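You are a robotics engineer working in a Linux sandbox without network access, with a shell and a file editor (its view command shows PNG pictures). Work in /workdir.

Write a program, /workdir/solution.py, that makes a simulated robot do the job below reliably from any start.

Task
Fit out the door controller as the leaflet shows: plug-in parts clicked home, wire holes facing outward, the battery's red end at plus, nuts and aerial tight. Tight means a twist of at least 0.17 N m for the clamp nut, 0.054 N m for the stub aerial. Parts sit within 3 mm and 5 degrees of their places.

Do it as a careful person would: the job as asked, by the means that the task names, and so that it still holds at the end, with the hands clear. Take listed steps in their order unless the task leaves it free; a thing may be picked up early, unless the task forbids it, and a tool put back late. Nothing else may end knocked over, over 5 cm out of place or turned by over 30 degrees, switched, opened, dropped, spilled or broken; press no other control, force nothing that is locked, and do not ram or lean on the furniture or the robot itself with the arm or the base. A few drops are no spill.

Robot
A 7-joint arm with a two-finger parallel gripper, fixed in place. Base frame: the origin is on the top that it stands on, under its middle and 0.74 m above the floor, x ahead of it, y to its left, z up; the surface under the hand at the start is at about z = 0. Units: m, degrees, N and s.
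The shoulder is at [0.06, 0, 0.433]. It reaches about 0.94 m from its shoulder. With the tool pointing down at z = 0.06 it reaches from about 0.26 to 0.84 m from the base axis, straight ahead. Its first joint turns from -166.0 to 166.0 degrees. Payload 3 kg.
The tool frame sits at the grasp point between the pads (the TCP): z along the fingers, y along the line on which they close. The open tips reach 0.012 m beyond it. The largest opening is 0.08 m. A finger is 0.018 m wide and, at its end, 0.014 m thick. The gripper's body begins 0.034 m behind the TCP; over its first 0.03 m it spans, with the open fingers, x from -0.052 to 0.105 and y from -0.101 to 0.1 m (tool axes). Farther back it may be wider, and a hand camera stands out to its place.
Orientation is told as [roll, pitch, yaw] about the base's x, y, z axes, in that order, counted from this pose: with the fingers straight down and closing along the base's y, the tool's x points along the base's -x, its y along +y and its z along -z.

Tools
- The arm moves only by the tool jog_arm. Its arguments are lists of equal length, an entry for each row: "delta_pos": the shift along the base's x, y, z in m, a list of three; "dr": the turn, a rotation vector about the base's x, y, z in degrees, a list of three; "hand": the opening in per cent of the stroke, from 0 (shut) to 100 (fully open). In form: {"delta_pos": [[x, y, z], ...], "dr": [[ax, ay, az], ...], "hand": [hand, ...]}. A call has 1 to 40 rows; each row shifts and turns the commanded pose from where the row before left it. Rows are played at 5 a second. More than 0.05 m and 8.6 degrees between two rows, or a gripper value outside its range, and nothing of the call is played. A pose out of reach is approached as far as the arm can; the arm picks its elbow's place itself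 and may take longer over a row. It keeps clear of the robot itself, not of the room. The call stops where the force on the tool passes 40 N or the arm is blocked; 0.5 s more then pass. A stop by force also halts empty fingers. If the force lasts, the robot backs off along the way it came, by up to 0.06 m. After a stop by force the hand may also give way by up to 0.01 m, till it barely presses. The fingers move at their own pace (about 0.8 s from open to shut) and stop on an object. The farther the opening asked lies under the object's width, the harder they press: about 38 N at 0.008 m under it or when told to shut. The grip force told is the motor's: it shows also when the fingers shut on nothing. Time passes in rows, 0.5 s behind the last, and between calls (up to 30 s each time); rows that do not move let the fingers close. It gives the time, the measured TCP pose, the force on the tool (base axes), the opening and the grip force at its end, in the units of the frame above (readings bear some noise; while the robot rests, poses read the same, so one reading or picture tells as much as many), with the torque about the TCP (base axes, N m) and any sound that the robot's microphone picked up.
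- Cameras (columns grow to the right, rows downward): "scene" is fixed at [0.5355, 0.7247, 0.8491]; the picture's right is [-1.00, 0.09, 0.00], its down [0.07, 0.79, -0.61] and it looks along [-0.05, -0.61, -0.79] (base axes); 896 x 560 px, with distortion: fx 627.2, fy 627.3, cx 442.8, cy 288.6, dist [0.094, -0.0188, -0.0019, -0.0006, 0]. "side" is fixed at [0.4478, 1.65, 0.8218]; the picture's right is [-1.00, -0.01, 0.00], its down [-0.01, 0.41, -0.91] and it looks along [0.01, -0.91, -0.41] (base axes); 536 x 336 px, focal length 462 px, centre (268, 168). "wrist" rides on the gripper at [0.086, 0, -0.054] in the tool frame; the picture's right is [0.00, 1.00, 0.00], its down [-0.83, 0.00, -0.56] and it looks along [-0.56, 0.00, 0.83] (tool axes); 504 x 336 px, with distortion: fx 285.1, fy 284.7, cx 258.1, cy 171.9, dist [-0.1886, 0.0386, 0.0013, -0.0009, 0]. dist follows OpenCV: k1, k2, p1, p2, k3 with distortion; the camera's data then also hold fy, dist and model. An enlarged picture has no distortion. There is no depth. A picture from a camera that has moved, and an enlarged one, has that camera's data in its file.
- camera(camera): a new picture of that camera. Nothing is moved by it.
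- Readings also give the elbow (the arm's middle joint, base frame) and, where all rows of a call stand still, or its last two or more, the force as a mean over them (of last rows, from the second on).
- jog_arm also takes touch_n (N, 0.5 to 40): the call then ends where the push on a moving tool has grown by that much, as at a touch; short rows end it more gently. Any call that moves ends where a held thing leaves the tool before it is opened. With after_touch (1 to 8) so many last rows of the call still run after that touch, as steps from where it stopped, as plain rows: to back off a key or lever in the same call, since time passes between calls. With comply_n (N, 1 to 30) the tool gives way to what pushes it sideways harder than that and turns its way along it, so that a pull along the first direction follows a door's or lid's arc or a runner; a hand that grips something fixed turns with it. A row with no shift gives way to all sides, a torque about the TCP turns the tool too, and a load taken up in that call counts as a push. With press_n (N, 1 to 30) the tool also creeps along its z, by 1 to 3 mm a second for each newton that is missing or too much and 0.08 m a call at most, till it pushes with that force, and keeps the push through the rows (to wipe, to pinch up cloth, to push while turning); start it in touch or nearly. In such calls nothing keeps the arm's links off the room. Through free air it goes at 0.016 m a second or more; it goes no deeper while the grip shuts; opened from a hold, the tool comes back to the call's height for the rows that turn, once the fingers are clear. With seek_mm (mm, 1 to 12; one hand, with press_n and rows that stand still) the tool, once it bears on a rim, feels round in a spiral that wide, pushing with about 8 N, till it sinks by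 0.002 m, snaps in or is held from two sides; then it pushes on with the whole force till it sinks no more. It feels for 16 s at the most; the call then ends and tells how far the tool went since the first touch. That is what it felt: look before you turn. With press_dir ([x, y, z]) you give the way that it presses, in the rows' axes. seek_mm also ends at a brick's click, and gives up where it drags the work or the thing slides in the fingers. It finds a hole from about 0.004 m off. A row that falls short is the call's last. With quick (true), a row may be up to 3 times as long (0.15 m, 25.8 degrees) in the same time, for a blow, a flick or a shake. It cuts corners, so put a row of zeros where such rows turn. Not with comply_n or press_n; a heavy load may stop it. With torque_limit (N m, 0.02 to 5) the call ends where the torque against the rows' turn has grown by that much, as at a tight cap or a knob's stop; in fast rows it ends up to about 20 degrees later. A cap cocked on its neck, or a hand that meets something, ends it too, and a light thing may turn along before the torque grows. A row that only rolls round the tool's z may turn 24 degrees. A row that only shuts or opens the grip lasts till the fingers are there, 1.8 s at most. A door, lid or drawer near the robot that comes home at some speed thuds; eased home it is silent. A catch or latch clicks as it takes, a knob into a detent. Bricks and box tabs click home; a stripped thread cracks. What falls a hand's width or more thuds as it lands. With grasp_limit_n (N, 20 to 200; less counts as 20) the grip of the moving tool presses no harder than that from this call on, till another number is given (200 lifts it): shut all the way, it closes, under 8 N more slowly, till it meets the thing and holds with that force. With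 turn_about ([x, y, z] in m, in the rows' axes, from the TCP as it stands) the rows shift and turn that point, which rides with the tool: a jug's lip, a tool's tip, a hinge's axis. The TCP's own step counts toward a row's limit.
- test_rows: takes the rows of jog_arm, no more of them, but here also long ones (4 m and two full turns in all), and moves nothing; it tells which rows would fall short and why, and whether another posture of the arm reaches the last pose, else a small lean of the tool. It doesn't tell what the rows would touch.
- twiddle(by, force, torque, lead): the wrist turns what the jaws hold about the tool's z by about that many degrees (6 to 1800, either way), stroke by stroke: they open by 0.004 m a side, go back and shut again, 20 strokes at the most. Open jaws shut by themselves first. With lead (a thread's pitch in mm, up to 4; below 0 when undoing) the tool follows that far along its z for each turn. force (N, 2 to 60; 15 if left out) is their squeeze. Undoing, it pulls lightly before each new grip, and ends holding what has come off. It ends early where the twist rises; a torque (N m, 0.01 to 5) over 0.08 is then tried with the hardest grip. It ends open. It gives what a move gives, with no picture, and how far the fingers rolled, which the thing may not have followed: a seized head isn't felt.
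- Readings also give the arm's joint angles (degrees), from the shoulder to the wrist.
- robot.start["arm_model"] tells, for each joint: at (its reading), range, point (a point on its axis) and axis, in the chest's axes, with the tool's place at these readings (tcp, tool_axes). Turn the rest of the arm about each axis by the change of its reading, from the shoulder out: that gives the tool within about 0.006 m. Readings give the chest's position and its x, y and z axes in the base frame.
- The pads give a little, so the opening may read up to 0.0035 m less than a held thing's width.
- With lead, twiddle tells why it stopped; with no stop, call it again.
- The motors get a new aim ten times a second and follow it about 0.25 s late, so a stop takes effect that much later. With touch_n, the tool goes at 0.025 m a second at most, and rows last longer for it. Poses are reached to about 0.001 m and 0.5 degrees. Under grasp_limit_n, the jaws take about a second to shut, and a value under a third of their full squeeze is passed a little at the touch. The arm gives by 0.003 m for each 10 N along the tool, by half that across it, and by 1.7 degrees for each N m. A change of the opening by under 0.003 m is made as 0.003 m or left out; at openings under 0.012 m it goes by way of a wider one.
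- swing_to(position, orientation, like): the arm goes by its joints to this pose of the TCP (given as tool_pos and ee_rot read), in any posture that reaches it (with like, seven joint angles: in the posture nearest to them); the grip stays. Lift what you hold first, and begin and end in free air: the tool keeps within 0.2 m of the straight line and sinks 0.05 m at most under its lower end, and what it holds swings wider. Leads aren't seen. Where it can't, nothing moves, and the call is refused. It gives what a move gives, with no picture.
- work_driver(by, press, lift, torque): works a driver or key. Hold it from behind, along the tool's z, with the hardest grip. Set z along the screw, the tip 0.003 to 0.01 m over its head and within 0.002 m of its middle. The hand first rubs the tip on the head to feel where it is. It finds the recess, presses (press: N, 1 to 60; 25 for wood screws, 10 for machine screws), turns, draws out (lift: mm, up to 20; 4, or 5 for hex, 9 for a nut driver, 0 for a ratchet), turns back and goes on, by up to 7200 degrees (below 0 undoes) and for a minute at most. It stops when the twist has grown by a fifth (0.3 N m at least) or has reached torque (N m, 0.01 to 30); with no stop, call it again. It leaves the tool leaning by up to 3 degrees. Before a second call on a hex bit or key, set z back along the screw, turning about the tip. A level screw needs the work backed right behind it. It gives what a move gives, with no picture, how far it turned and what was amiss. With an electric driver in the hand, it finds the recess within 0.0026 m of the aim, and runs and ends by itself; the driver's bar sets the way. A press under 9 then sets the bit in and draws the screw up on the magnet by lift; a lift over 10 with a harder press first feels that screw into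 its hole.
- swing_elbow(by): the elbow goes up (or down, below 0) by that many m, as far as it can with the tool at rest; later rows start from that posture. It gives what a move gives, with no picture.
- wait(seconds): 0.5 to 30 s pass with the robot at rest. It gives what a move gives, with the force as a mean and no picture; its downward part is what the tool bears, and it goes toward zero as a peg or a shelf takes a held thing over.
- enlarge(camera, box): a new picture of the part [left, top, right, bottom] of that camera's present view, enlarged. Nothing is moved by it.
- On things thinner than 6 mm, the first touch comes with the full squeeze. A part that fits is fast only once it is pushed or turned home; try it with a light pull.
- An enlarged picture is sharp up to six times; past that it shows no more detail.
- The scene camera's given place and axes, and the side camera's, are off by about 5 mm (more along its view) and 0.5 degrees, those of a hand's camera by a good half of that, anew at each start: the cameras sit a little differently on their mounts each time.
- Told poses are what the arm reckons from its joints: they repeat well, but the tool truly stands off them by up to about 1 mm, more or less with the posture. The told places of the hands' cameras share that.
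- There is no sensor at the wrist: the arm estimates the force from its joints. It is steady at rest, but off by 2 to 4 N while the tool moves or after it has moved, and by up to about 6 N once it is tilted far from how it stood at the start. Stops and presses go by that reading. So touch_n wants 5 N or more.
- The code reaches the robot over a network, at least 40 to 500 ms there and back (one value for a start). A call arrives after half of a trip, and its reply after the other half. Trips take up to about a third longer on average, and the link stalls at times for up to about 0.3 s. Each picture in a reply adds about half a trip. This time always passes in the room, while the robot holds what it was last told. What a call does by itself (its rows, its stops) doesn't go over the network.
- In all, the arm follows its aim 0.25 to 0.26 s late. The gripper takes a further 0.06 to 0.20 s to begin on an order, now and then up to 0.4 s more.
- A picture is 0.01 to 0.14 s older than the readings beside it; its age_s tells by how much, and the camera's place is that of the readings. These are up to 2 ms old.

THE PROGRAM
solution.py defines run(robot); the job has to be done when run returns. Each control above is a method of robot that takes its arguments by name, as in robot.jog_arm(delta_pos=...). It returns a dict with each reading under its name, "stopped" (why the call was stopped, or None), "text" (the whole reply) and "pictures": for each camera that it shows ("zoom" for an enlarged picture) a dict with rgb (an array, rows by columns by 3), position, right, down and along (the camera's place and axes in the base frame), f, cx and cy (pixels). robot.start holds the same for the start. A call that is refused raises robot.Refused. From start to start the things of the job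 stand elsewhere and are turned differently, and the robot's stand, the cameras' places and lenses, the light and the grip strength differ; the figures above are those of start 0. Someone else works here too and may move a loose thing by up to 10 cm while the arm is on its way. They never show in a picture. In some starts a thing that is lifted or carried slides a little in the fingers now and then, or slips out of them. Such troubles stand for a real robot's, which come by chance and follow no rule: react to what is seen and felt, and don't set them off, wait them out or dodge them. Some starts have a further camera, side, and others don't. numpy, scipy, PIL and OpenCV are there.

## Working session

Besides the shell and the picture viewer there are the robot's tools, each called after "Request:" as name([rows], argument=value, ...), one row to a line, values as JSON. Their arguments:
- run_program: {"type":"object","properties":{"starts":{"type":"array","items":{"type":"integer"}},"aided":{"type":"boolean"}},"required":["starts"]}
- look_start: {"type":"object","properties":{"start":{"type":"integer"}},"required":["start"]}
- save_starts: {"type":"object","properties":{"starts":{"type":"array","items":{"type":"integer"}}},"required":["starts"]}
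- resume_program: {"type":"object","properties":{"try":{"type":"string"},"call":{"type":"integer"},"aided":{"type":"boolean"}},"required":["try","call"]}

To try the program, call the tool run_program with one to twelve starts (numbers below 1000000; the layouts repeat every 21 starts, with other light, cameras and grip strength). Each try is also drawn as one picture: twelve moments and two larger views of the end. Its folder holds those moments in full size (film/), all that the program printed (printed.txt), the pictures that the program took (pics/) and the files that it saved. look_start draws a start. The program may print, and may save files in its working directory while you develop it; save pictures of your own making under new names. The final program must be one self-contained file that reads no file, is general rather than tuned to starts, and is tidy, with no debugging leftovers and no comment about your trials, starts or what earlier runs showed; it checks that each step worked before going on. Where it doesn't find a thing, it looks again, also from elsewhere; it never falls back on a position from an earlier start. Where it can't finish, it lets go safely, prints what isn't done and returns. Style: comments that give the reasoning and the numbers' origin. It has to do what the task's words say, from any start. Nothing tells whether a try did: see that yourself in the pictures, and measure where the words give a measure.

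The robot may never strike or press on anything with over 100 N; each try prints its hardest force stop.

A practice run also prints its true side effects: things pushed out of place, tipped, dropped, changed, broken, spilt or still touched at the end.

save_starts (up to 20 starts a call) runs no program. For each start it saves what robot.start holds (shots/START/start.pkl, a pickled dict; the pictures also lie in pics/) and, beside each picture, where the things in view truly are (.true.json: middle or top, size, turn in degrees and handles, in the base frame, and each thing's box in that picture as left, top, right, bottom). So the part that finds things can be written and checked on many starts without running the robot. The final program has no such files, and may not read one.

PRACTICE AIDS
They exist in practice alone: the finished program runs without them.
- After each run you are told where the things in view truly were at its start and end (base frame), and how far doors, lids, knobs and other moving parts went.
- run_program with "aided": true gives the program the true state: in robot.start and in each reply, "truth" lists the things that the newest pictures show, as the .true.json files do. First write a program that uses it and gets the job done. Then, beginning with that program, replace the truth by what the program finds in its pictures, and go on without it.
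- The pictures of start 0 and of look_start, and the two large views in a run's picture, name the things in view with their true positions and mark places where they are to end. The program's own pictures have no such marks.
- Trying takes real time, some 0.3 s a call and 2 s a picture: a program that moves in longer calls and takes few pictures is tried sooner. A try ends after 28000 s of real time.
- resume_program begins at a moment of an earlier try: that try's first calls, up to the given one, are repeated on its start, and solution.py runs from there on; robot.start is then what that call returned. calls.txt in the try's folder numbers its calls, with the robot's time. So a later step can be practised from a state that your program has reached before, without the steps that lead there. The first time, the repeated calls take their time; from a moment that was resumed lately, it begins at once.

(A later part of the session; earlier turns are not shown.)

```bash
cd /workdir && cat src/a_geometry.py src/b_models.py
```

```text
import collections
import functools
import itertools

import cv2
import numpy as np
from scipy import ndimage
from scipy.sparse.csgraph import dijkstra
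from scipy.spatial import ConvexHull, cKDTree
from scipy.spatial.transform import Rotation

MM = 0.001
X, Y, Z = np.eye(3)


# ---------------------------------------------------------------- poses (4 x 4, metres)

def turn(axis, degrees):
    return Rotation.from_rotvec(np.radians(degrees) * np.asarray(axis, float)).as_matrix()


def pose(p=(0, 0, 0), R=None):
    T = np.eye(4)
    T[:3, 3] = p
    if R is not None:
        T[:3, :3] = R
    return T


def inv(T):
    return pose(-T[:3, :3].T @ T[:3, 3], T[:3, :3].T)


def apply(T, points):
    return np.asarray(points) @ T[:3, :3].T + T[:3, 3]


def place(T, points):
    """The same points under each of an array of poses."""
    return points @ np.swapaxes(T[..., :3, :3], -1, -2) + T[..., None, :3, 3]


def shifted(T, d):
    T = T.copy()
    T[..., :3, 3] += d
    return T


def nudged(T, step):
    """T shifted by step[:3] and turned about its own origin by the rotation vector step[3:]."""
    return pose(T[:3, 3] + step[:3], Rotation.from_rotvec(step[3:]).as_matrix() @ T[:3, :3])


def difference(A, B):
    """The step that nudges B into A."""
    return np.r_[A[:3, 3] - B[:3, 3], Rotation.from_matrix(A[:3, :3] @ B[:3, :3].T).as_rotvec()]


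def apart(A, B):
    """Distance (m) and angle (degrees) between two poses."""
    d = difference(A, B)
    return np.linalg.norm(d[:3]), np.degrees(np.linalg.norm(d[3:]))


def unit(v):
    return v / np.maximum(np.linalg.norm(v, axis=-1, keepdims=True), 1e-12)


# ---------------------------------------------------------------- shapes made of convex pieces

# Each paint's red, green and blue as the camera shows them from above, relative to the kit board's.
COLOURS = {'board': (1, 1, 1), 'mat': (0.53, 0.71, 0.63), 'pcb': (0.3, 0.55, 0.36), 'dark': (0.42, 0.43, 0.47),
           'black': (0.29, 0.29, 0.3), 'steel': (0.82, 0.85, 0.88), 'tin': (1.08, 1.1, 1.17), 'white': (1.2, 1.2, 1.23),
           'grey': (0.76, 0.78, 0.84), 'red': (0.97, 0.33, 0.35), 'purple': (0.57, 0.4, 0.8), 'blue': (0.37, 0.56, 1.05),
           'navy': (0.28, 0.36, 0.65), 'green': (0.42, 0.88, 0.54), 'orange': (1.19, 0.63, 0.34), 'yellow': (1.2, 1.0, 0.3),
           'brass': (0.93, 0.73, 0.25)}
PAINTS = list(COLOURS)
CORNERS = np.array(list(itertools.product((-1.0, 1.0), repeat=3)))


class Piece:
    """A convex solid of one paint, given by its corners in mm."""

    def __init__(self, corners, paint):
        self.paint = paint
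        hull = ConvexHull(corners)
        _, first, face = np.unique(hull.equations.round(5) + 0.0, axis=0, return_index=True, return_inverse=True)
        face = face.ravel()
        self.corners = np.asarray(corners)[hull.vertices] * MM
        self.planes = hull.equations[first] * [1, 1, 1, MM]
        self.low, self.high = self.corners.min(0), self.corners.max(0)
        pairs = [(i, k, j) for i, near in enumerate(hull.neighbors) for k, j in enumerate(near) if face[i] < face[j]]
        self.edges = np.array([hull.points[np.delete(hull.simplices[i], k)] for i, k, _ in pairs]) * MM
        self.sides = np.array([self.planes[[face[i], face[j]], :3] for i, _, j in pairs])
        self.triangles, self.normals = hull.points[hull.simplices] * MM, hull.equations[:, :3]

    def depth(self, points):
        """How far points lie inside (negative outside)."""
        return -(points @ self.planes[:, :3].T + self.planes[:, 3]).max(-1)

    def rim(self, spacing):
        """Points along all edges and across all faces, at most `spacing` apart."""
        points = [self.corners]
        for a, b, c in self.triangles:
            n = int(np.ceil(2 * max(np.linalg.norm([b - a, c - a, c - b], axis=1)) / spacing))
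            u, v = np.triu_indices(n + 1)
            points.append(a + np.outer(u / n, b - a) + np.outer(1 - v / n, c - a))
        points = np.vstack(points)
        _, first = np.unique(np.round(points / (0.9 * spacing)), axis=0, return_index=True)
        return np.unique(np.vstack([self.corners, points[first]]), axis=0)


def box(x, y, size_x, size_y, z0, z1, paint, bevel=0.0):
    half = np.array([size_x, size_y, z1 - z0]) / 2
    corners = [CORNERS * (half - bevel * (1 - axis)) for axis in np.eye(3)] if bevel else [CORNERS * half]
    return Piece(np.vstack(corners) + [x, y, (z0 + z1) / 2], paint)


def lathe(x, y, profile, paint, sides=20):
    """A round piece from (radius, height) pairs."""
    a = np.arange(sides) * 2 * np.pi / sides
    rings = [np.c_[x + r * np.cos(a), y + r * np.sin(a), np.full(sides, z)] for r, z in profile]
    return Piece(np.vstack(rings), paint)


class Shape:
    """Pieces with their edges cut into short strokes that a picture's edges can be matched to."""

    def __init__(self, pieces, stroke=2.0 * MM):
        self.pieces = pieces
        self.corners = np.vstack([p.corners for p in pieces])
        self.low, self.high = self.corners.min(0), self.corners.max(0)
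        self.middle, self.size = (self.low + self.high) / 2, self.high - self.low
        self.radius = np.linalg.norm(self.corners - self.middle, axis=1).max()
        self.centres = np.array([(p.low + p.high) / 2 for p in pieces])
        self.radii = np.array([np.linalg.norm(p.high - p.low) / 2 for p in pieces])
        edges = np.vstack([p.edges for p in pieces])
        length = np.linalg.norm(edges[:, 1] - edges[:, 0], axis=1)
        count = np.where(length < 0.5 * MM, 0, np.ceil(length / stroke)).astype(int)
        edge = np.repeat(np.arange(len(edges)), count)
        share = (np.concatenate([np.arange(n) for n in count]) + 0.5) / count[edge]
        span = edges[edge, 1] - edges[edge, 0]
        self.points = edges[edge, 0] + share[:, None] * span
        self.strokes = span / count[edge, None]
        self.sides = np.vstack([p.sides for p in pieces])[edge]
        # Between the facets of a round piece there is no edge to see, except on its outline.
        self.sharp = (self.sides[:, 0] * self.sides[:, 1]).sum(1) < 0.85

    def skin(self):
        """About 500 evenly spread points of the outer surface: places, normals, paints and the area of each."""
        rng = np.random.default_rng(0)
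        triangles, normals = np.vstack([p.triangles for p in self.pieces]), np.vstack([p.normals for p in self.pieces])
        owner = np.concatenate([np.full(len(p.normals), k) for k, p in enumerate(self.pieces)])
        area = np.linalg.norm(np.cross(triangles[:, 1] - triangles[:, 0], triangles[:, 2] - triangles[:, 0]), axis=1) / 2
        i = np.searchsorted(np.cumsum(area), (np.arange(700) + 0.5) / 700 * area.sum())
        points = np.einsum('nk,nkc->nc', rng.dirichlet([1, 1, 1], len(i)), triangles[i])
        outer = np.all([p.depth(points + 0.02 * MM * normals[i]) < 0 for p in self.pieces], 0)
        paints = np.array([PAINTS.index(p.paint) for p in self.pieces])[owner[i]]
        return points[outer], normals[i][outer], paints[outer], area.sum() / 700

    def hides(self, points, eye):
        """Which points have one of the pieces between them and the eye."""
        out = np.zeros(len(points), bool)
        ray, far = unit(eye - points), np.linalg.norm(eye - points, axis=1, keepdims=True)
        # Only rays that pass through the ball round a piece need the exact test.
        along = self.centres @ ray.T - (points * ray).sum(1)
        squared = (self.centres ** 2).sum(1)[:, None] - 2 * self.centres @ points.T + (points ** 2).sum(1)
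        close = squared - np.maximum(along, 0) ** 2 < self.radii[:, None] ** 2
        for k in np.flatnonzero(close.any(1)):
            i, planes = np.flatnonzero(close[k] & ~out), self.pieces[k].planes
            rate = ray[i] @ planes[:, :3].T + 1e-12
            t = -(points[i] @ planes[:, :3].T + planes[:, 3] + 0.03 * MM) / rate
            out[i] = np.where(rate < 0, t, 0).max(1).clip(0) < np.minimum(np.where(rate > 0, t, 9), far[i]).min(1)
        return out

    def unhidden(self, points, i, T, view, blockers):
        """Those of the indices i whose points, on this shape at T, the view shows."""
        i = i[view.shows(apply(T, points[i]))]
        for shape, U in ((self, T), *blockers, *view.blockers):
            i = i[~shape.hides(apply(inv(U) @ T, points[i]), apply(inv(U), view.eye))]
        return i

    def visible(self, T, view, blockers=()):
        """Indices of the strokes in sight."""
        facing = np.einsum('nkc,nc->nk', self.sides, unit(apply(inv(T), view.eye) - self.points)) > 0.02
        return self.unhidden(self.points, np.flatnonzero((facing[:, 0] != facing[:, 1]) | (facing[:, 0] & self.sharp)), T, view, blockers)


def pocket(x, y, inner_x, inner_y, wall, z0, z1, lead, paint):
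    """Four walls round a hollow, their inner top edges cut back by `lead` to guide a part in."""
    section = [(0, z0), (wall, z0), (wall, z1), (lead, z1), (0, z1 - lead)]
    walls = []
    for s in (-1, 1):
        walls.append([(x + e * (inner_x / 2 + wall), y + s * (inner_y / 2 + d), z) for e in (-1, 1) for d, z in section])
        walls.append([(x + s * (inner_x / 2 + d), y + e * inner_y / 2, z) for e in (-1, 1) for d, z in section])
    return [Piece(np.array(w, float), paint) for w in walls]


# ---------------------------------------------------------------- what the things look like
#
# All sizes are in mm, measured from enlarged pictures. A part's origin is the middle of its underside, z up.
# The board's frame has its origin on the table under the middle of the chassis, x along the board towards the
# battery tray and y towards the leaflet; "outward" for the wire holes is -y, and the tray's plus label is at +y.

BOARD_TOP, PLATE_TOP, PCB_TOP, BATTERY_TOP = 8.0, 12.0, 19.6, 52.0
HALF_TURN, FLIP = pose(R=turn(Z, 180)), pose(np.array([0, 0, 10]) * MM, turn(X, 180))


class Kind:
    """One sort of part: its shape, how it can be held and how it is fixed.

    grips lists the axes that the jaws may close along, each with the block that they take (size x, size y, from z,
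    to z); on a round part that is a narrow strip, since a pad touches it along a line.
    same lists the turns that leave the part as it was; rests lists the directions that can point up when it lies still.
    """

    def __init__(self, name, pieces, paint, fixing, grips, same, rests):
        self.name, self.shape, self.paint, self.fixing = name, Shape(pieces), paint, fixing
        self.grips, self.same, self.rests = grips, same, rests
        self.pale = np.ptp(COLOURS[paint]) < 0.1


def both_ways(*block):
    return [(X, block), (Y, block)]


def plug(paint, ways):
    pieces = [box(0, 0, 7.5 * ways, 16, 8.4, 24.4, paint, 1), box(0, 0, 7.5 * ways, 9, 0, 8.4, paint, 1)]
    for x in 7.5 * (np.arange(ways) - (ways - 1) / 2):
        pieces += [box(x, -8, 5.7, 0.4, 11.3, 19.5, 'black'), lathe(x, 2.1, [(2.1, 24.4), (2.1, 25.05)], 'tin', 12)]
    return Kind(f'{paint} plug', pieces, paint, 'click', both_ways(7.5 * ways, 16, 8.4, 24.4), [pose()], (Z, Y, -Y, X, -X, -Z))


def fuse(paint):
    pieces = [box(0, 0, 19, 6.1, 8, 21, paint, 1)] + [box(x, 0, 4.6, 1.4, 0, 8, 'tin', 0.3) for x in (-4.65, 4.65)]
    return Kind(f'{paint} fuse', pieces, paint, 'click', both_ways(19, 6.1, 8, 21), TWO_WAYS, (Z, Y, X, -Z))


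TWO_WAYS = [pose(), HALF_TURN]
ALL_ROUND = [pose(R=turn(Z, a)) for a in range(0, 360, 15)]
RED_FUSE, PURPLE_FUSE = fuse('red'), fuse('purple')
GREY_PLUG, BLUE_PLUG, GREEN_PLUG, ORANGE_PLUG = plug('grey', 5), plug('blue', 3), plug('green', 4), plug('orange', 2)
RELAY = Kind('relay', [box(0, 0, 28, 21, 0, 8, 'black', 1), box(0, 0, 28, 21, 8, 32, 'yellow', 1)],
             'yellow', 'click', both_ways(28, 21, 8, 32), TWO_WAYS, (Z, Y, X, -Z))
RADIO = Kind('radio module',
             [box(0, 0, 34, 12, 0, 8, 'black', 1), box(0, 0, 40, 26, 8, 9.6, 'red', 0.3), box(0, 0, 38, 25, 9.6, 18.7, 'tin', 1)],
             'tin', 'click', both_ways(40, 26, 8, 18.7), TWO_WAYS, (Z, -Z, Y, X))
CARD = Kind('speech card', [box(0, 0, 44, 1.6, 0, 32, 'navy', 0.3)] + [box(x, 0, 16, 5.5, 12, 29, 'black', 1) for x in (-10.5, 10.5)],
            'navy', 'click', [(Y, (37, 5.5, 12, 29)), (X, (44, 1.6, 9, 32))], TWO_WAYS, (Z, Y))
BATTERY = Kind('battery',
               [box(0, 0, 43, 97, 0, 46, 'black', 1), box(0, 0, 43, 97, 46, BATTERY_TOP, 'black', 1),
                box(0, 36, 34, 20, 52, 52.2, 'red'), box(0, -36, 34, 20, 52, 52.2, 'grey')]
               + [box(0, y, 6, 10, 52, 55, 'tin', 0.5) for y in (-36, 36)],
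               'black', 'lay', [(X, (43, 97, 0, BATTERY_TOP))], [pose()], (Z, X, -X))
CLAMP = Kind('battery clamp',
             [box(0, 0, 90, 20, 0, 10, 'white')] + [lathe(x, 0, [(3.75, -0.05), (3.75, 10.05)], 'black', 16) for x in (-35, 35)],
             'white', 'lay', [(Y, (90, 20, 0, 10))], TWO_WAYS + [FLIP, FLIP @ HALF_TURN], (Z, Y))
NUT = Kind('clamp nut', [lathe(0, 0, [(11.6, 5), (11.6, 15.5)], 'brass', 24), lathe(0, 0, [(7, 0), (7, 5)], 'brass', 24),
                         lathe(0, 0, [(3.2, -0.05), (3.2, 0)], 'black', 16)],
           'brass', 'screw', [(X, (23.2, 6, 5, 15.5))], ALL_ROUND, (Z, Y, -Z))
AERIAL = Kind('stub aerial',
              [lathe(0, 0, [(7, 0), (7, 10)], 'brass', 24), lathe(0, 0, [(7, 10), (7, 30), (4.6, 37)], 'black', 24),
               lathe(0, 0, [(4.6, 37), (4.6, 61.4), (3, 65)], 'black', 24)],
              'black', 'screw', [(X, (9.2, 6, 37, 62))], ALL_ROUND, (Z, Y))

# The leaflet's steps in their order: the part, where its origin ends up, and how far above that it first meets its seat.
STEPS = [(RED_FUSE, (18, -8, PCB_TOP), 7.7), (PURPLE_FUSE, (-20, -8, PCB_TOP), 7.7),
         (GREY_PLUG, (13.25, -56, PCB_TOP), 7.8), (BLUE_PLUG, (-35.75, -56, PCB_TOP), 7.8),
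         (GREEN_PLUG, (-81, -56, PCB_TOP), 7.8), (ORANGE_PLUG, (-122.5, -56, PCB_TOP), 7.8),
         (RELAY, (-114, -8, PCB_TOP), 6.6), (RELAY, (-68, -8, PCB_TOP), 6.6),
         (RADIO, (-43, 50, PCB_TOP), 7.8), (CARD, (-105, 50, PCB_TOP), 7.7),
         (BATTERY, (90, 0, PLATE_TOP), 14.0), (CLAMP, (90, 0, PLATE_TOP + BATTERY_TOP), 20.0),
         (NUT, (55, 0, 74.0), 10.0), (NUT, (125, 0, 74.0), 10.0), (AERIAL, (17, 52, 25.7), 7.3)]


def chassis_pieces():
    pieces = [box(0, 0, 280, 160, BOARD_TOP, PLATE_TOP, 'steel'), box(-48, 0, 176, 146, 18, PCB_TOP, 'pcb')]
    pieces += [box(0, y, 280, 2, PLATE_TOP, 18, 'steel') for y in (-79, 79)]
    # The print on the circuit board: chips with their white outlines, fixing holes, and the fuses' colour marks.
    for x, y, side in ((-90, 22, 13), (-30, 19, 9), (-55, -34, 7), (0, -32, 7)):
        pieces += [box(x, y, side + 2.3, side + 2.3, PCB_TOP, 19.65, 'white'), box(x, y, side, side, PCB_TOP, 19.7, 'black')]
    for x, y in itertools.product((-132, 36), (-69, 69)):
        pieces += [lathe(x, y, [(r, PCB_TOP), (r, z)], paint, 16) for r, z, paint in ((2.8, 19.65, 'brass'), (1.75, 19.7, 'black'))]
    pieces += [box(x, -17, 16.2, 4.2, PCB_TOP, 19.65, paint) for x, paint in ((-20, 'purple'), (18, 'red'))]
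    pieces += [box(90, y, 30, 16, PLATE_TOP, 12.3, paint) for y, paint in ((64, 'red'), (-64, 'black'))]
    # Each socket is 0.3 mm wider on every side than what goes into it.
    for x, y, size_x, size_y, wall, top, paint in (
            (-122.5, -56, 15.6, 9.6, 2.2, 27.4, 'orange'), (-81, -56, 30.6, 9.6, 2.2, 27.4, 'green'),
            (-35.75, -56, 23.1, 9.6, 2.2, 27.4, 'blue'), (13.25, -56, 38.1, 9.6, 2.2, 27.4, 'grey'),
            (-114, -8, 28.6, 21.6, 2.2, 26.2, 'black'), (-68, -8, 28.6, 21.6, 2.2, 26.2, 'black'),
            (-20, -8, 15.1, 2.3, 3.1, 27.3, 'black'), (18, -8, 15.1, 2.3, 3.1, 27.3, 'black'),
            (-105, 50, 44.6, 2.2, 3.2, 27.3, 'white'), (-43, 50, 34.6, 12.6, 2.2, 27.4, 'black')):
        pieces += pocket(x, y, size_x, size_y, wall, PCB_TOP, top, 1.0, paint)
    pieces += pocket(90, 0, 44.4, 98.4, 3, PLATE_TOP, 26, 2.0, 'black')
    pieces += [lathe(x, 0, [(3, PLATE_TOP), (3, 82.5), (1.7, 84)], 'steel') for x in (55, 125)]
    return pieces + [lathe(17, 52, [(5.6, PCB_TOP), (5.6, 25.7)], 'brass', 6), lathe(17, 52, [(2.9, 25.7), (2.9, 31.5), (1.7, 33)], 'brass')]


# The nests on the kit board: what belongs in each, its place, its inner size and the height of its rim.
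NESTS = [(RELAY, -345, 95, 29.2, 22.2, 13.3), (RELAY, -270, 95, 29.2, 22.2, 13.3), (BLUE_PLUG, -345, 5, 23.7, 10.2, 13.3),
         (ORANGE_PLUG, -260, 5, 16.2, 10.2, 13.3), (GREEN_PLUG, -345, -55, 31.2, 10.2, 13.3),
         (GREY_PLUG, -260, -55, 38.7, 10.2, 13.3), (RADIO, 200, 100, 35.2, 13.2, 13.3), (PURPLE_FUSE, -195, 5, 15.0, 2.2, 15.3),
         (RED_FUSE, -195, -55, 15.0, 2.2, 15.3), (CARD, -190, 95, 44.6, 2.2, 15.3)]


def board_pieces():
    """The kit board with its label, its empty nests and the stops at the chassis' corners."""
    pieces = [box(0, 20, 800, 270, 0, BOARD_TOP, 'board'), box(-347, -103.5, 96, 14, BOARD_TOP, 8.05, 'dark')]
    for _, x, y, size_x, size_y, top in NESTS:
        pieces += pocket(x, y, size_x, size_y, 3.2, BOARD_TOP, top, 0.3, 'dark')
    for sx, sy in itertools.product((-1, 1), repeat=2):
        pieces += [box(sx * 145, sy * 74, 8, 30, BOARD_TOP, 18, 'dark', 1), box(sx * 134, sy * 85, 30, 8, BOARD_TOP, 18, 'dark', 1)]
    return pieces


CHASSIS = Shape(chassis_pieces(), 3 * MM)
BOARD = Shape(board_pieces(), 3 * MM)
# A sheet that leans back on its foot; the origin is the middle of its lower edge.
LEAFLET = Shape([Piece(np.array([(x, y, z) for x in (-210, 210) for y, z in ((0, 0), (150, 265), (193, 0))], float), 'board')], 6 * MM)
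# The slab that carries the arm, and the post on it (base frame).
PEDESTAL = Shape([box(-26, 43, 347, 348, 70, 102, 'black'), lathe(-145, 160, [(45, 102), (45, 1200)], 'black', 8)], 20 * MM)

# The hand in the tool's frame. Camera axes are columns: right, down, along.
CAMERA = pose((0.086, 0, -0.054), np.array([[0, 1, 0], [-0.8264, 0, -0.5631], [-0.5631, 0, 0.8264]]).T)
HAND = Shape([Piece(np.array([(sx * x, sy * 102, z) for x, z in ((17, -34), (22, -64), (32, -100), (32, -126))
                              for sx in (-1, 1) for sy in (-1, 1)], float), 'white'),
              box(-41, 0, 22, 32, -80, -44, 'black'),
              Piece(11.8 * CORNERS @ CAMERA[:3, :3].T + [91.3, 0, -64.3], 'black'),
              Piece(np.vstack([5 * CORNERS + [85, 0, -68], 5 * CORNERS + [25, 0, -100]]), 'black')], 20 * MM)
# The finger on the +y side, its pad at y = 0.
FINGER = Shape([Piece(np.array([(s * x, y, z) for s in (-1, 1) for x, y, z in (
    (9, 0, 12), (9, 14, 12), (9, 0, -7), (10.5, 27, -26), (10.5, 27, -36), (10.5, 8, -36))], float), 'black')], 20 * MM)
HAND_SKIN = np.vstack([piece.rim(spacing * MM) for piece, spacing in zip(HAND.pieces, (14, 9, 9, 9))])
HAND_OUTLINE = np.vstack([HAND.pieces[0].rim(0.09), HAND.pieces[1].corners[::2], HAND.pieces[2].corners])
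FINGER_SKIN = FINGER.pieces[0].rim(4 * MM)


def fingers(opening, points):
    """Points of one finger, set on both fingers at this opening."""
    points = points + Y * opening / 2
    return np.vstack([points, points * [1, -1, 1]])
```

```bash
cd /workdir && cat src/f_arm.py src/j_bench.py
```

```text
# ---------------------------------------------------------------- moving and taking pictures

class Trouble(Exception):
    """A step did not go as planned."""


class Slipped(Trouble):
    """The part has left the fingers."""


STROKE = 0.08
GIVE = 0.3 * MM  # how far the arm gives along the tool for each newton


class Arm:
    """The robot's controls in terms of poses, with the latest readings.

    T is the TCP's measured pose; aim is the commanded one, which rows start from. T wanders round it by some tenths of a mm.
    """

    def __init__(self, robot):
        self.robot, self.joints = robot, Joints(robot.start)
        self.load, self.clicked = np.zeros((0, 3)), False
        self.read(robot.start)
        self.asked = self.opening
        lens = robot.start['pictures']['wrist']
        self.lens = np.array([[lens['f'], 0, lens['cx']], [0, lens.get('fy', lens['f']), lens['cy']], [0, 0, 1]])
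        self.distortion, self.frame = np.array(lens.get('dist', np.zeros(5)), float), np.array(lens['rgb'].shape[1::-1])
        self.mount = inv(self.T) @ self.told_camera(lens)
        self.correction = pose()

    @staticmethod
    def told_camera(picture):
        U, _, V = np.linalg.svd(np.array([picture['right'], picture['down'], picture['along']]).T)
        return pose(picture['position'], U @ V)

    def read(self, reply, aim=None):
        """Takes in the reply to a move that was aimed at a pose. Gives why it ended early, or an empty text."""
        self.T = pose(reply['tool_pos'], Rotation.from_euler('xyz', reply['ee_rot'], degrees=True).as_matrix() @ DOWN)
        self.q, self.opening = np.array(reply['joint angles']), reply['opening']
        self.clicked |= 'snap' in str(reply.get('heard'))
        self.stopped = reply.get('stopped') or 'out of reach' * ('out of reach' in reply.get('text', ''))
        self.aim = self.T if self.stopped or aim is None else aim
        if len(self.load) and self.asked == 0 and ('left the tool' in self.stopped or self.opening < 0.002):
            raise Slipped('the part slipped out of the fingers')
        return self.stopped

    def slide(self, T, speed=0.025, **options):
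        """A straight move at the opening last asked for. Gives why it ended early, or an empty text."""
        start, step = self.aim, difference(T, self.aim)
        # Five rows a second, and at most 6 degrees in a row.
        count = int(np.clip(np.ceil(max(np.linalg.norm(step[:3]) * 5 / speed, np.degrees(np.linalg.norm(step[3:])) / 6)), 1, 40))
        self.read(self.robot.jog_arm(delta_pos=[(step[:3] / count).tolist()] * count, dr=[np.degrees(step[3:] / count).tolist()] * count,
                                     hand=[float(np.clip(100 * self.asked / STROKE, 0, 100))] * count, **options), T)
        if 'as much as was asked' in self.stopped and step[:3].any():
            # After a touch the commanded pose stays on the line, as far along as the tool got.
            self.aim = nudged(start, step * ((self.T - start)[:3, 3] @ step[:3]) / (step[:3] @ step[:3]))
        return self.stopped

    def jaws(self, opening):
        self.asked = opening
        self.slide(self.aim)

    def sink(self, T, force, speed=0.025):
        """Feels its way down to T. Gives the height that is left."""
        left = np.inf
        # The estimated force can mistake the joints' friction for a touch, but hardly twice at one height.
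        for _ in range(4):
            before, stopped = left, self.slide(T, speed, touch_n=force)
            left = self.T[2, 3] - T[2, 3]
            if not stopped or left < MM or before - left < 0.7 * MM:
                break
        return left

    def push(self, T, force):
        """Presses down towards T with about that force, and eases off again. Gives the height that is left."""
        # A stop comes 0.3 s late; at 8 mm/s that is 8 N more.
        if not self.slide(shifted(T, -Z * (MM + force * GIVE)), 0.008, touch_n=min(force, 40)):
            left = self.T[2, 3] - T[2, 3]
            self.slide(shifted(self.aim, Z * (self.T[2, 3] - self.aim[2, 3])), 0.05)
            return left
        return self.T[2, 3] - T[2, 3]

    def outline(self):
        """Points of the fingers and of what they hold, in the tool's frame."""
        return np.vstack([fingers(self.opening, FINGER_SKIN[::2]), self.load])

    def headroom(self, room, T):
        """How far the hand has to rise from T to be well over everything."""
        return 0.024 - room.gap(T[None], np.vstack([HAND_SKIN, self.outline()]), 15)[0]

    def rise(self, room, least=0.0):
        """Straight up, by `least` or as far as it takes to be well over everything."""
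        height = max(least, self.headroom(room, self.T))
        if height > 0.004 and self.slide(shifted(self.aim, Z * height), touch_n=32) not in ('', 'out of reach'):
            raise Trouble('the hand is held back')

    def swing(self, T, q):
        angles = Rotation.from_matrix(T[:3, :3] @ DOWN).as_euler('xyz', degrees=True)
        try:
            self.read(self.robot.swing_to(position=T[:3, 3].tolist(), orientation=angles.tolist(), like=q.tolist()), T)
        except self.robot.Refused:
            # The same way in short straight pieces, with the arm picking its elbow's place itself.
            between = np.linspace(self.q, q, int(np.abs(q - self.q).max() / 10) + 2)[1:-1]
            for U in (*self.joints.chain(between)[0], T):
                if self.slide(U, 0.06):
                    break
        if self.stopped:
            raise Trouble(f'stopped on the way: {self.stopped}')

    def travel(self, room, T, q):
        """Through free air to the TCP pose T, in the posture q. Tells whether there is a way."""
        self.rise(room)
        way = room.low_route(self.q, q, self.outline()) if len(self.load) else None
        if way is None:
            way = room.route(self.q, q, self.outline())
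        if way is not None:
            for posture in [leg for ends in zip([self.q, *way], way) for leg in self.joints.legs(*ends)][:-1]:
                self.swing(self.joints.chain(posture)[0], posture)
            self.swing(T, q)
        return way is not None

    def pixel(self, point):
        """Where a point lies in the wrist camera's raw picture, and its distance along the view."""
        c = apply(inv(self.T @ self.mount @ self.correction), point)
        if c[2] < 0.02 or np.hypot(c[0], c[1]) > 1.3 * c[2]:
            return np.full(2, -1.0), c[2]
        return cv2.projectPoints(c[None], np.zeros(3), np.zeros(3), self.lens, self.distortion)[0].ravel(), c[2]

    def photo(self, point, radius):
        """An enlarged picture of a ball round a point."""
        centre, distance = self.pixel(point)
        # Past six times an enlargement shows no more.
        size = self.frame * np.clip(2 * radius * self.lens[1, 1] / max(distance, 0.02) / self.frame[1], 1 / 6, 1)
        return self.enlarge(np.clip(centre - size / 2, 0, self.frame - size), size)

    def quarters(self):
        """All that the wrist camera sees, in four pictures that overlap a little."""
        return [self.enlarge(0.46 * self.frame * corner, 0.54 * self.frame) for corner in itertools.product((0, 1), repeat=2)]

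    def enlarge(self, corner, size):
        box = np.r_[corner, corner + size].round().astype(int).tolist()
        picture = self.robot.enlarge(camera='wrist', box=box)['pictures']['zoom']
        # The robot counts pixels from the picture's corner, this program from the first pixel's middle.
        view = View(picture['rgb'], picture['f'], [picture['cx'] - 0.5, picture['cy'] - 0.5], self.told_camera(picture))
        view.told, view.T = view.T, view.T @ self.correction
        # The arm goes on settling by up to 1 mm after a move, so the camera's pose is the newest news of the tool's.
        self.T = view.told @ inv(self.mount)
        view.blockers = [(FINGER, self.T @ side @ pose(Y * self.opening / 2)) for side in TWO_WAYS]
        return view

    def look_at(self, room, point, distance, earlier=(), apart_by=35.0, steepest=45.0, rolls=()):
        """Brings the wrist camera to face a point, from a direction at least `apart_by` degrees from the `earlier` ones.

        rolls are earlier directions of the picture's right, which the new one has to differ from. Tells whether it got there.
        """
        rays = [Z] + [turn(Z, a) @ turn(Y, tilt) @ Z for tilt in (20, 33, 45) if tilt <= steepest for a in range(0, 360, 30)]
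        rays = np.array([r for r in rays if all(r @ unit(e) < np.cos(np.radians(apart_by)) for e in earlier)]).reshape(-1, 3)
        cameras = []
        for far in distance * np.array([1.0, 1.25, 1.6]):
            # What stands beside the point must not hide the point's surroundings either.
            round_it = point + 0.015 * np.array([Z / 2, X, Y, -X, -Y])[:, None]
            clear = room.in_sight(point + far * rays, round_it).sum(0)
            for ray in rays[clear >= max(clear.max(initial=0) - 1, 2)]:
                right = unit(np.cross(Y, ray))
                facing = np.c_[right, np.cross(-ray, right), -ray]
                cameras += [pose(point + far * ray, facing @ spin(2, roll)) for roll in range(0, 360, 30)]
        cameras = np.array([c for c in cameras if all(c[:3, 0] @ r < 0.55 for r in rolls)]).reshape(-1, 4, 4)
        T = cameras @ inv(self.mount)
        free = (room.gap(T, np.vstack([HAND_OUTLINE, fingers(STROKE, FINGER.corners), self.load]), 15) > 0.04) & (T[:, 2, 2] < -0.4)
        T, cameras = T[free], cameras[free]
        q, cost = room.reach(T, self.q, 15.0)
        cost += 1.2 * (np.linalg.norm(cameras[:, :3, 3] - point, axis=1) / distance - 1)
        return any(self.travel(room, T[k], q[k]) for k in np.argsort(cost)[:6] if np.isfinite(cost[k]))


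# ---------------------------------------------------------------- knowing where everything is

class Part:
    """One part of the job: its seat in the board's frame, and its pose T if that is known, else the place to look first."""

    def __init__(self, kind, seat, entry):
        self.kind, self.seat, self.entry = kind, pose(np.array(seat) * MM), entry * MM
        self.T, self.last, self.tight, self.fitted = None, None, False, False

    def lose(self, point):
        self.T, self.last = None, point

    @property
    def middle(self):
        return apply(self.T, self.kind.shape.middle)


class Bench:
    """Finds the board, trues the camera on the chassis, and keeps track of the parts."""

    # Free moves keep 20 mm over this height, and so pass over any small part, wherever it may have been moved to.
    LID = 0.028

    def __init__(self, arm):
        self.arm, self.parts = arm, [Part(*step) for step in STEPS]
        self.board, wide = find_board(arm)
        self.leaflet, self.white = find_leaflet(wide, self.board), whiteness(wide, self.board)
        self.bare = Room(arm.joints, self.board[:3, 3], self.fixed())
        self.table, self.heap = table_and_clutter(wide, self.white, self.board, self.bare)
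        views = self.survey(self.bare.with_things((), 0.16))
        self.map_clutter(wide + views)
        self.true_up()
        for view in wide + views:
            view.T = view.told @ arm.correction
        self.leaflet, self.white = find_leaflet(wide + views, self.board), whiteness(views, self.board)
        self.bare = Room(arm.joints, self.board[:3, 3], self.fixed())
        self.map_clutter(wide + views)
        self.glances = self.glance(views)

    def fixed(self):
        return [(BOARD, self.board), (CHASSIS, self.board), (LEAFLET, self.leaflet), (PEDESTAL, pose())]

    def others(self, but=()):
        return [(part.kind.shape, part.T) for part in self.parts if part.T is not None and part not in but]

    def room(self, but=(), lid=0.0):
        return self.cluttered.with_things(self.others(but), lid)

    def transit(self, but=()):
        """The room for free moves; while a tall part is missing, it may stand anywhere."""
        tall = [BOARD_TOP * MM + part.kind.shape.size[2] for part in self.parts if part.T is None and part not in but]
        return self.room(but, max([self.LID] + tall))

    def on_plan(self, plan, points):
        """The values of a plan at points of the table."""
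        cell = ((apply(inv(self.board), points) - CELLS[0, 0])[..., :2] / CELL).round().astype(int)
        return plan[cell[..., 1].clip(0, plan.shape[0] - 1), cell[..., 0].clip(0, plan.shape[1] - 1)]

    def map_clutter(self, views):
        self.table, self.heap = table_and_clutter(views, self.white, self.board, self.bare)
        heap = self.on_plan(self.heap * ndimage.binary_dilation(self.table, disc(0.06)), self.bare.spots(2))
        self.cluttered = self.bare.with_things(())
        self.cluttered.heights[:] = np.maximum(self.bare.heights, np.kron(heap / Room.UNIT, np.ones((2, 2))))

    def glance(self, views):
        return [Glance(view, self.white, self.board, self.fixed(), self.bare) for view in views]

    def survey(self, room, shift=0.0):
        """Pictures of the table, taken until the part of it round the board has been seen about twice."""
        grid = apply(self.board, CELLS)
        wanted = (np.abs(CELLS[..., 0]) < 0.52) & (np.abs(CELLS[..., 1] + 0.02) < 0.27) & (self.heap == 0) & (self.bare.height(grid, 8) < 0.016)
        need, views = 1.0 * wanted, []
        for _ in range(9):
            pull = cv2.GaussianBlur(need, (0, 0), 0.07 / CELL) * wanted
            if pull.max() < 0.06:
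                break
            target = grid.reshape(-1, 3)[pull.argmax()] + shift * self.board[:3, 0]
            if self.arm.look_at(room, target, 0.4, steepest=20) or self.arm.look_at(room, target, 0.4):
                views += self.arm.quarters()
                need = np.maximum(need - np.minimum(np.max([sight(view, grid, self.bare) for view in views[-4:]], 0), 0.7), 0)
            need *= 1 - 0.6 * (np.linalg.norm(grid - target, axis=-1) < 0.1)
        return views

    def true_up(self):
        """Looks at the chassis from all round, which gives its pose and the camera's to some tenths of a mm."""
        arm, room, stations = self.arm, self.transit(), []
        middle = apply(self.board, [-0.02, 0, 0.02])
        for _ in range(7):
            earlier = [Z] + [views[0].eye - middle for views in stations[-4:]]
            if (arm.look_at(room, middle, 0.24, earlier, 30, rolls=[views[0].T[:3, 0] for views in stations[-1:]])
                    or arm.look_at(room, middle, 0.24, earlier[-1:], 18)):
                stations.append([arm.photo(apply(self.board, [x, 0, 0.02]), 0.06) for x in (-0.085, 0.01, 0.095)])
        if len(stations) < 3:
            raise Trouble('the chassis cannot be seen from enough sides')
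        self.board, arm.correction = calibrate(self.board, stations, arm.correction)

    def levels(self, point):
        """The heights on which a part near a point may rest."""
        near = self.bare.height(point + np.array(list(itertools.product(np.arange(-20, 21, 4), np.arange(-20, 21, 4), [0]))) * MM)
        low, high = near.min(), min(near.max(), 0.028)
        return np.linspace(low, high, int(np.ceil(max(high - low, 0) / 0.005)) + 1)

    def study(self, part, point, reach, rivals=(), seat=None):
        """Looks at a place from two to four sides. Tells whether the part is there, and then notes how it lies.

        rivals are other kinds of part that might be taken for it. With a seat, it is looked for standing in that.
        """
        arm, kind, room, views = self.arm, part.kind, self.transit([part]), []
        things, part.T = self.fixed() + self.others([part]), None

        def guesses(sort):
            if seat is None:
                return lying_near(sort, point, self.levels(point), reach)
            return [seat], np.outer(np.arange(0, part.entry, 1.5 * MM), Z)

        # A part shows half or more of its edges, and a gaudy one its paint; pale paint looks much like the board.
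        least = np.array([0.42, -0.15 if kind.pale or kind is CARD else 0.25])
        for count in (2, 3, 4):
            while len(views) < count:
                earlier = [view.eye - point for view in views]
                if not (arm.look_at(room, point, 0.22, earlier, 40) or arm.look_at(room, point, 0.25, earlier, 12)):
                    break
                views.append(arm.photo(point, 1.3 * kind.shape.radius + reach))
            if not views:
                return False
            T, score, lead, shares = interpret(kind, views, self.white, things, *guesses(kind))
            if (shares > least + 0.08).all() and lead > 20 * len(views) or len(views) < count or (shares < least - 0.12).any():
                break
            point = apply(T, kind.shape.middle)
        if (shares > least).all() and all(interpret(rival, views, self.white, things, *guesses(rival))[1] < score for rival in rivals):
            part.T = T
        return part.T is not None

    def off_seat(self, part):
        """How far a part is beside its seat and above it (m), and turned from it (degrees)."""
        seat = self.board @ part.seat
        offset = part.middle - apply(seat, part.kind.shape.middle)
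        angle = np.degrees(np.arccos(min(part.T[2, 2], 1))) if part.kind.same is ALL_ROUND else turned_apart(part.kind, part.T, seat)
        return np.hypot(*offset[:2]), offset[2], angle

    def likely(self):
        """Where a part can lie. Past the table's rim the floor shows, and rims of cloth look like many things."""
        possible = ndimage.binary_erosion(self.table, disc(0.04)) & (self.heap < 0.04) & (self.bare.height(apply(self.board, CELLS)) < 0.09)
        return possible * np.where(ndimage.binary_dilation(self.heap > 0, disc(0.03)), 0.5, 1)

    def search(self, part, glances, tries):
        """Studies the places in the glances that look most like the part."""
        grid = apply(self.board, CELLS)
        plan = trace(part.kind, glances, self.others([part]), self.likely())
        # A nest hides the outline of a pale part that stands in it, so there any sign counts double.
        for kind, x, y, *_ in NESTS:
            plan *= 1 + (kind is part.kind) * (np.hypot(CELLS[..., 0] - x * MM, CELLS[..., 1] - y * MM) < 0.01)
        rivals = {other.kind for other in self.parts if other.kind.pale and part.kind.pale and not other.fitted} - {part.kind, BATTERY, AERIAL}
        for _ in range(tries):
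            if plan.max() < 0.03:
                break
            point = grid.reshape(-1, 3)[plan.argmax()]
            point = np.r_[point[:2], self.levels(point).mean() + part.kind.shape.size.min() / 2]
            if self.study(part, point, 0.015 if part.kind is not AERIAL else 0.027, rivals):
                return True
            plan *= np.linalg.norm((grid - point)[..., :2], axis=-1) > 0.012 + 0.4 * part.kind.shape.radius
        return False

    def take_stock(self):
        """Finds the parts, the gaudy and the big ones first: each one found makes the others easier to tell."""
        order = [BLUE_PLUG, GREEN_PLUG, PURPLE_FUSE, RELAY, ORANGE_PLUG, BATTERY, RED_FUSE, NUT, CARD, CLAMP, RADIO, AERIAL, GREY_PLUG]
        for tries in (2, 5):
            for part in sorted(self.parts, key=lambda part: order.index(part.kind)):
                if part.T is None:
                    self.search(part, self.glances, tries)

    def find_again(self, part):
        """Finds a part: in its seat if it was last near that, then round its last place, then anywhere on the table."""
        arm, seat = self.arm, self.board @ part.seat
        middle = apply(seat, part.kind.shape.middle)
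        if part.last is not None:
            if np.linalg.norm((part.last - middle)[:2]) < 0.04 and self.study(part, middle, 0.008, seat=seat):
                return True
            point = np.r_[part.last[:2], 0.02]
            arm.jaws(STROKE)
            if arm.look_at(self.transit(), point, 0.36, steepest=20) or arm.look_at(self.transit(), point, 0.36):
                if self.search(part, self.glance(arm.quarters()), 3):
                    return True
        return any(self.search(part, self.glance(self.survey(self.transit(), shift)), 6) for shift in (0.0, 0.06))

    def avoid(self, point):
        """Keeps away from a place where the hand met something that is not known."""
        self.cluttered.stamp(box(0, 0, 30, 30, 0, point[2] / MM, 'dark'), pose(point * [1, 1, 0]))

    def open_spots(self, room, near, count=3):
        """Level, bare places with much room round them, in easy reach and not far from a point."""
        spots = room.spots(5)
        z = spots[..., 2].astype(np.float32)
        level = ndimage.maximum_filter(z, 13) - ndimage.minimum_filter(z, 13) < MM
        room_round = np.minimum(ndimage.distance_transform_edt(z < 0.02) * 0.005, 0.12)
        out = np.linalg.norm(spots[..., :2] - self.arm.joints.shoulder[:2], axis=-1)
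        score = room_round - 0.6 * np.maximum(np.abs(out - 0.48) - 0.07, 0) - 0.06 * np.linalg.norm(spots - near, axis=-1)
        score[~(level & (z < 0.009) & self.on_plan(ndimage.binary_erosion(self.table, disc(0.14)), spots))] = -9
        chosen = []
        for _ in range(count):
            chosen.append(spots.reshape(-1, 3)[score.argmax()])
            score[np.linalg.norm(spots - chosen[-1], axis=-1) < 0.09] = -9
        return chosen
```

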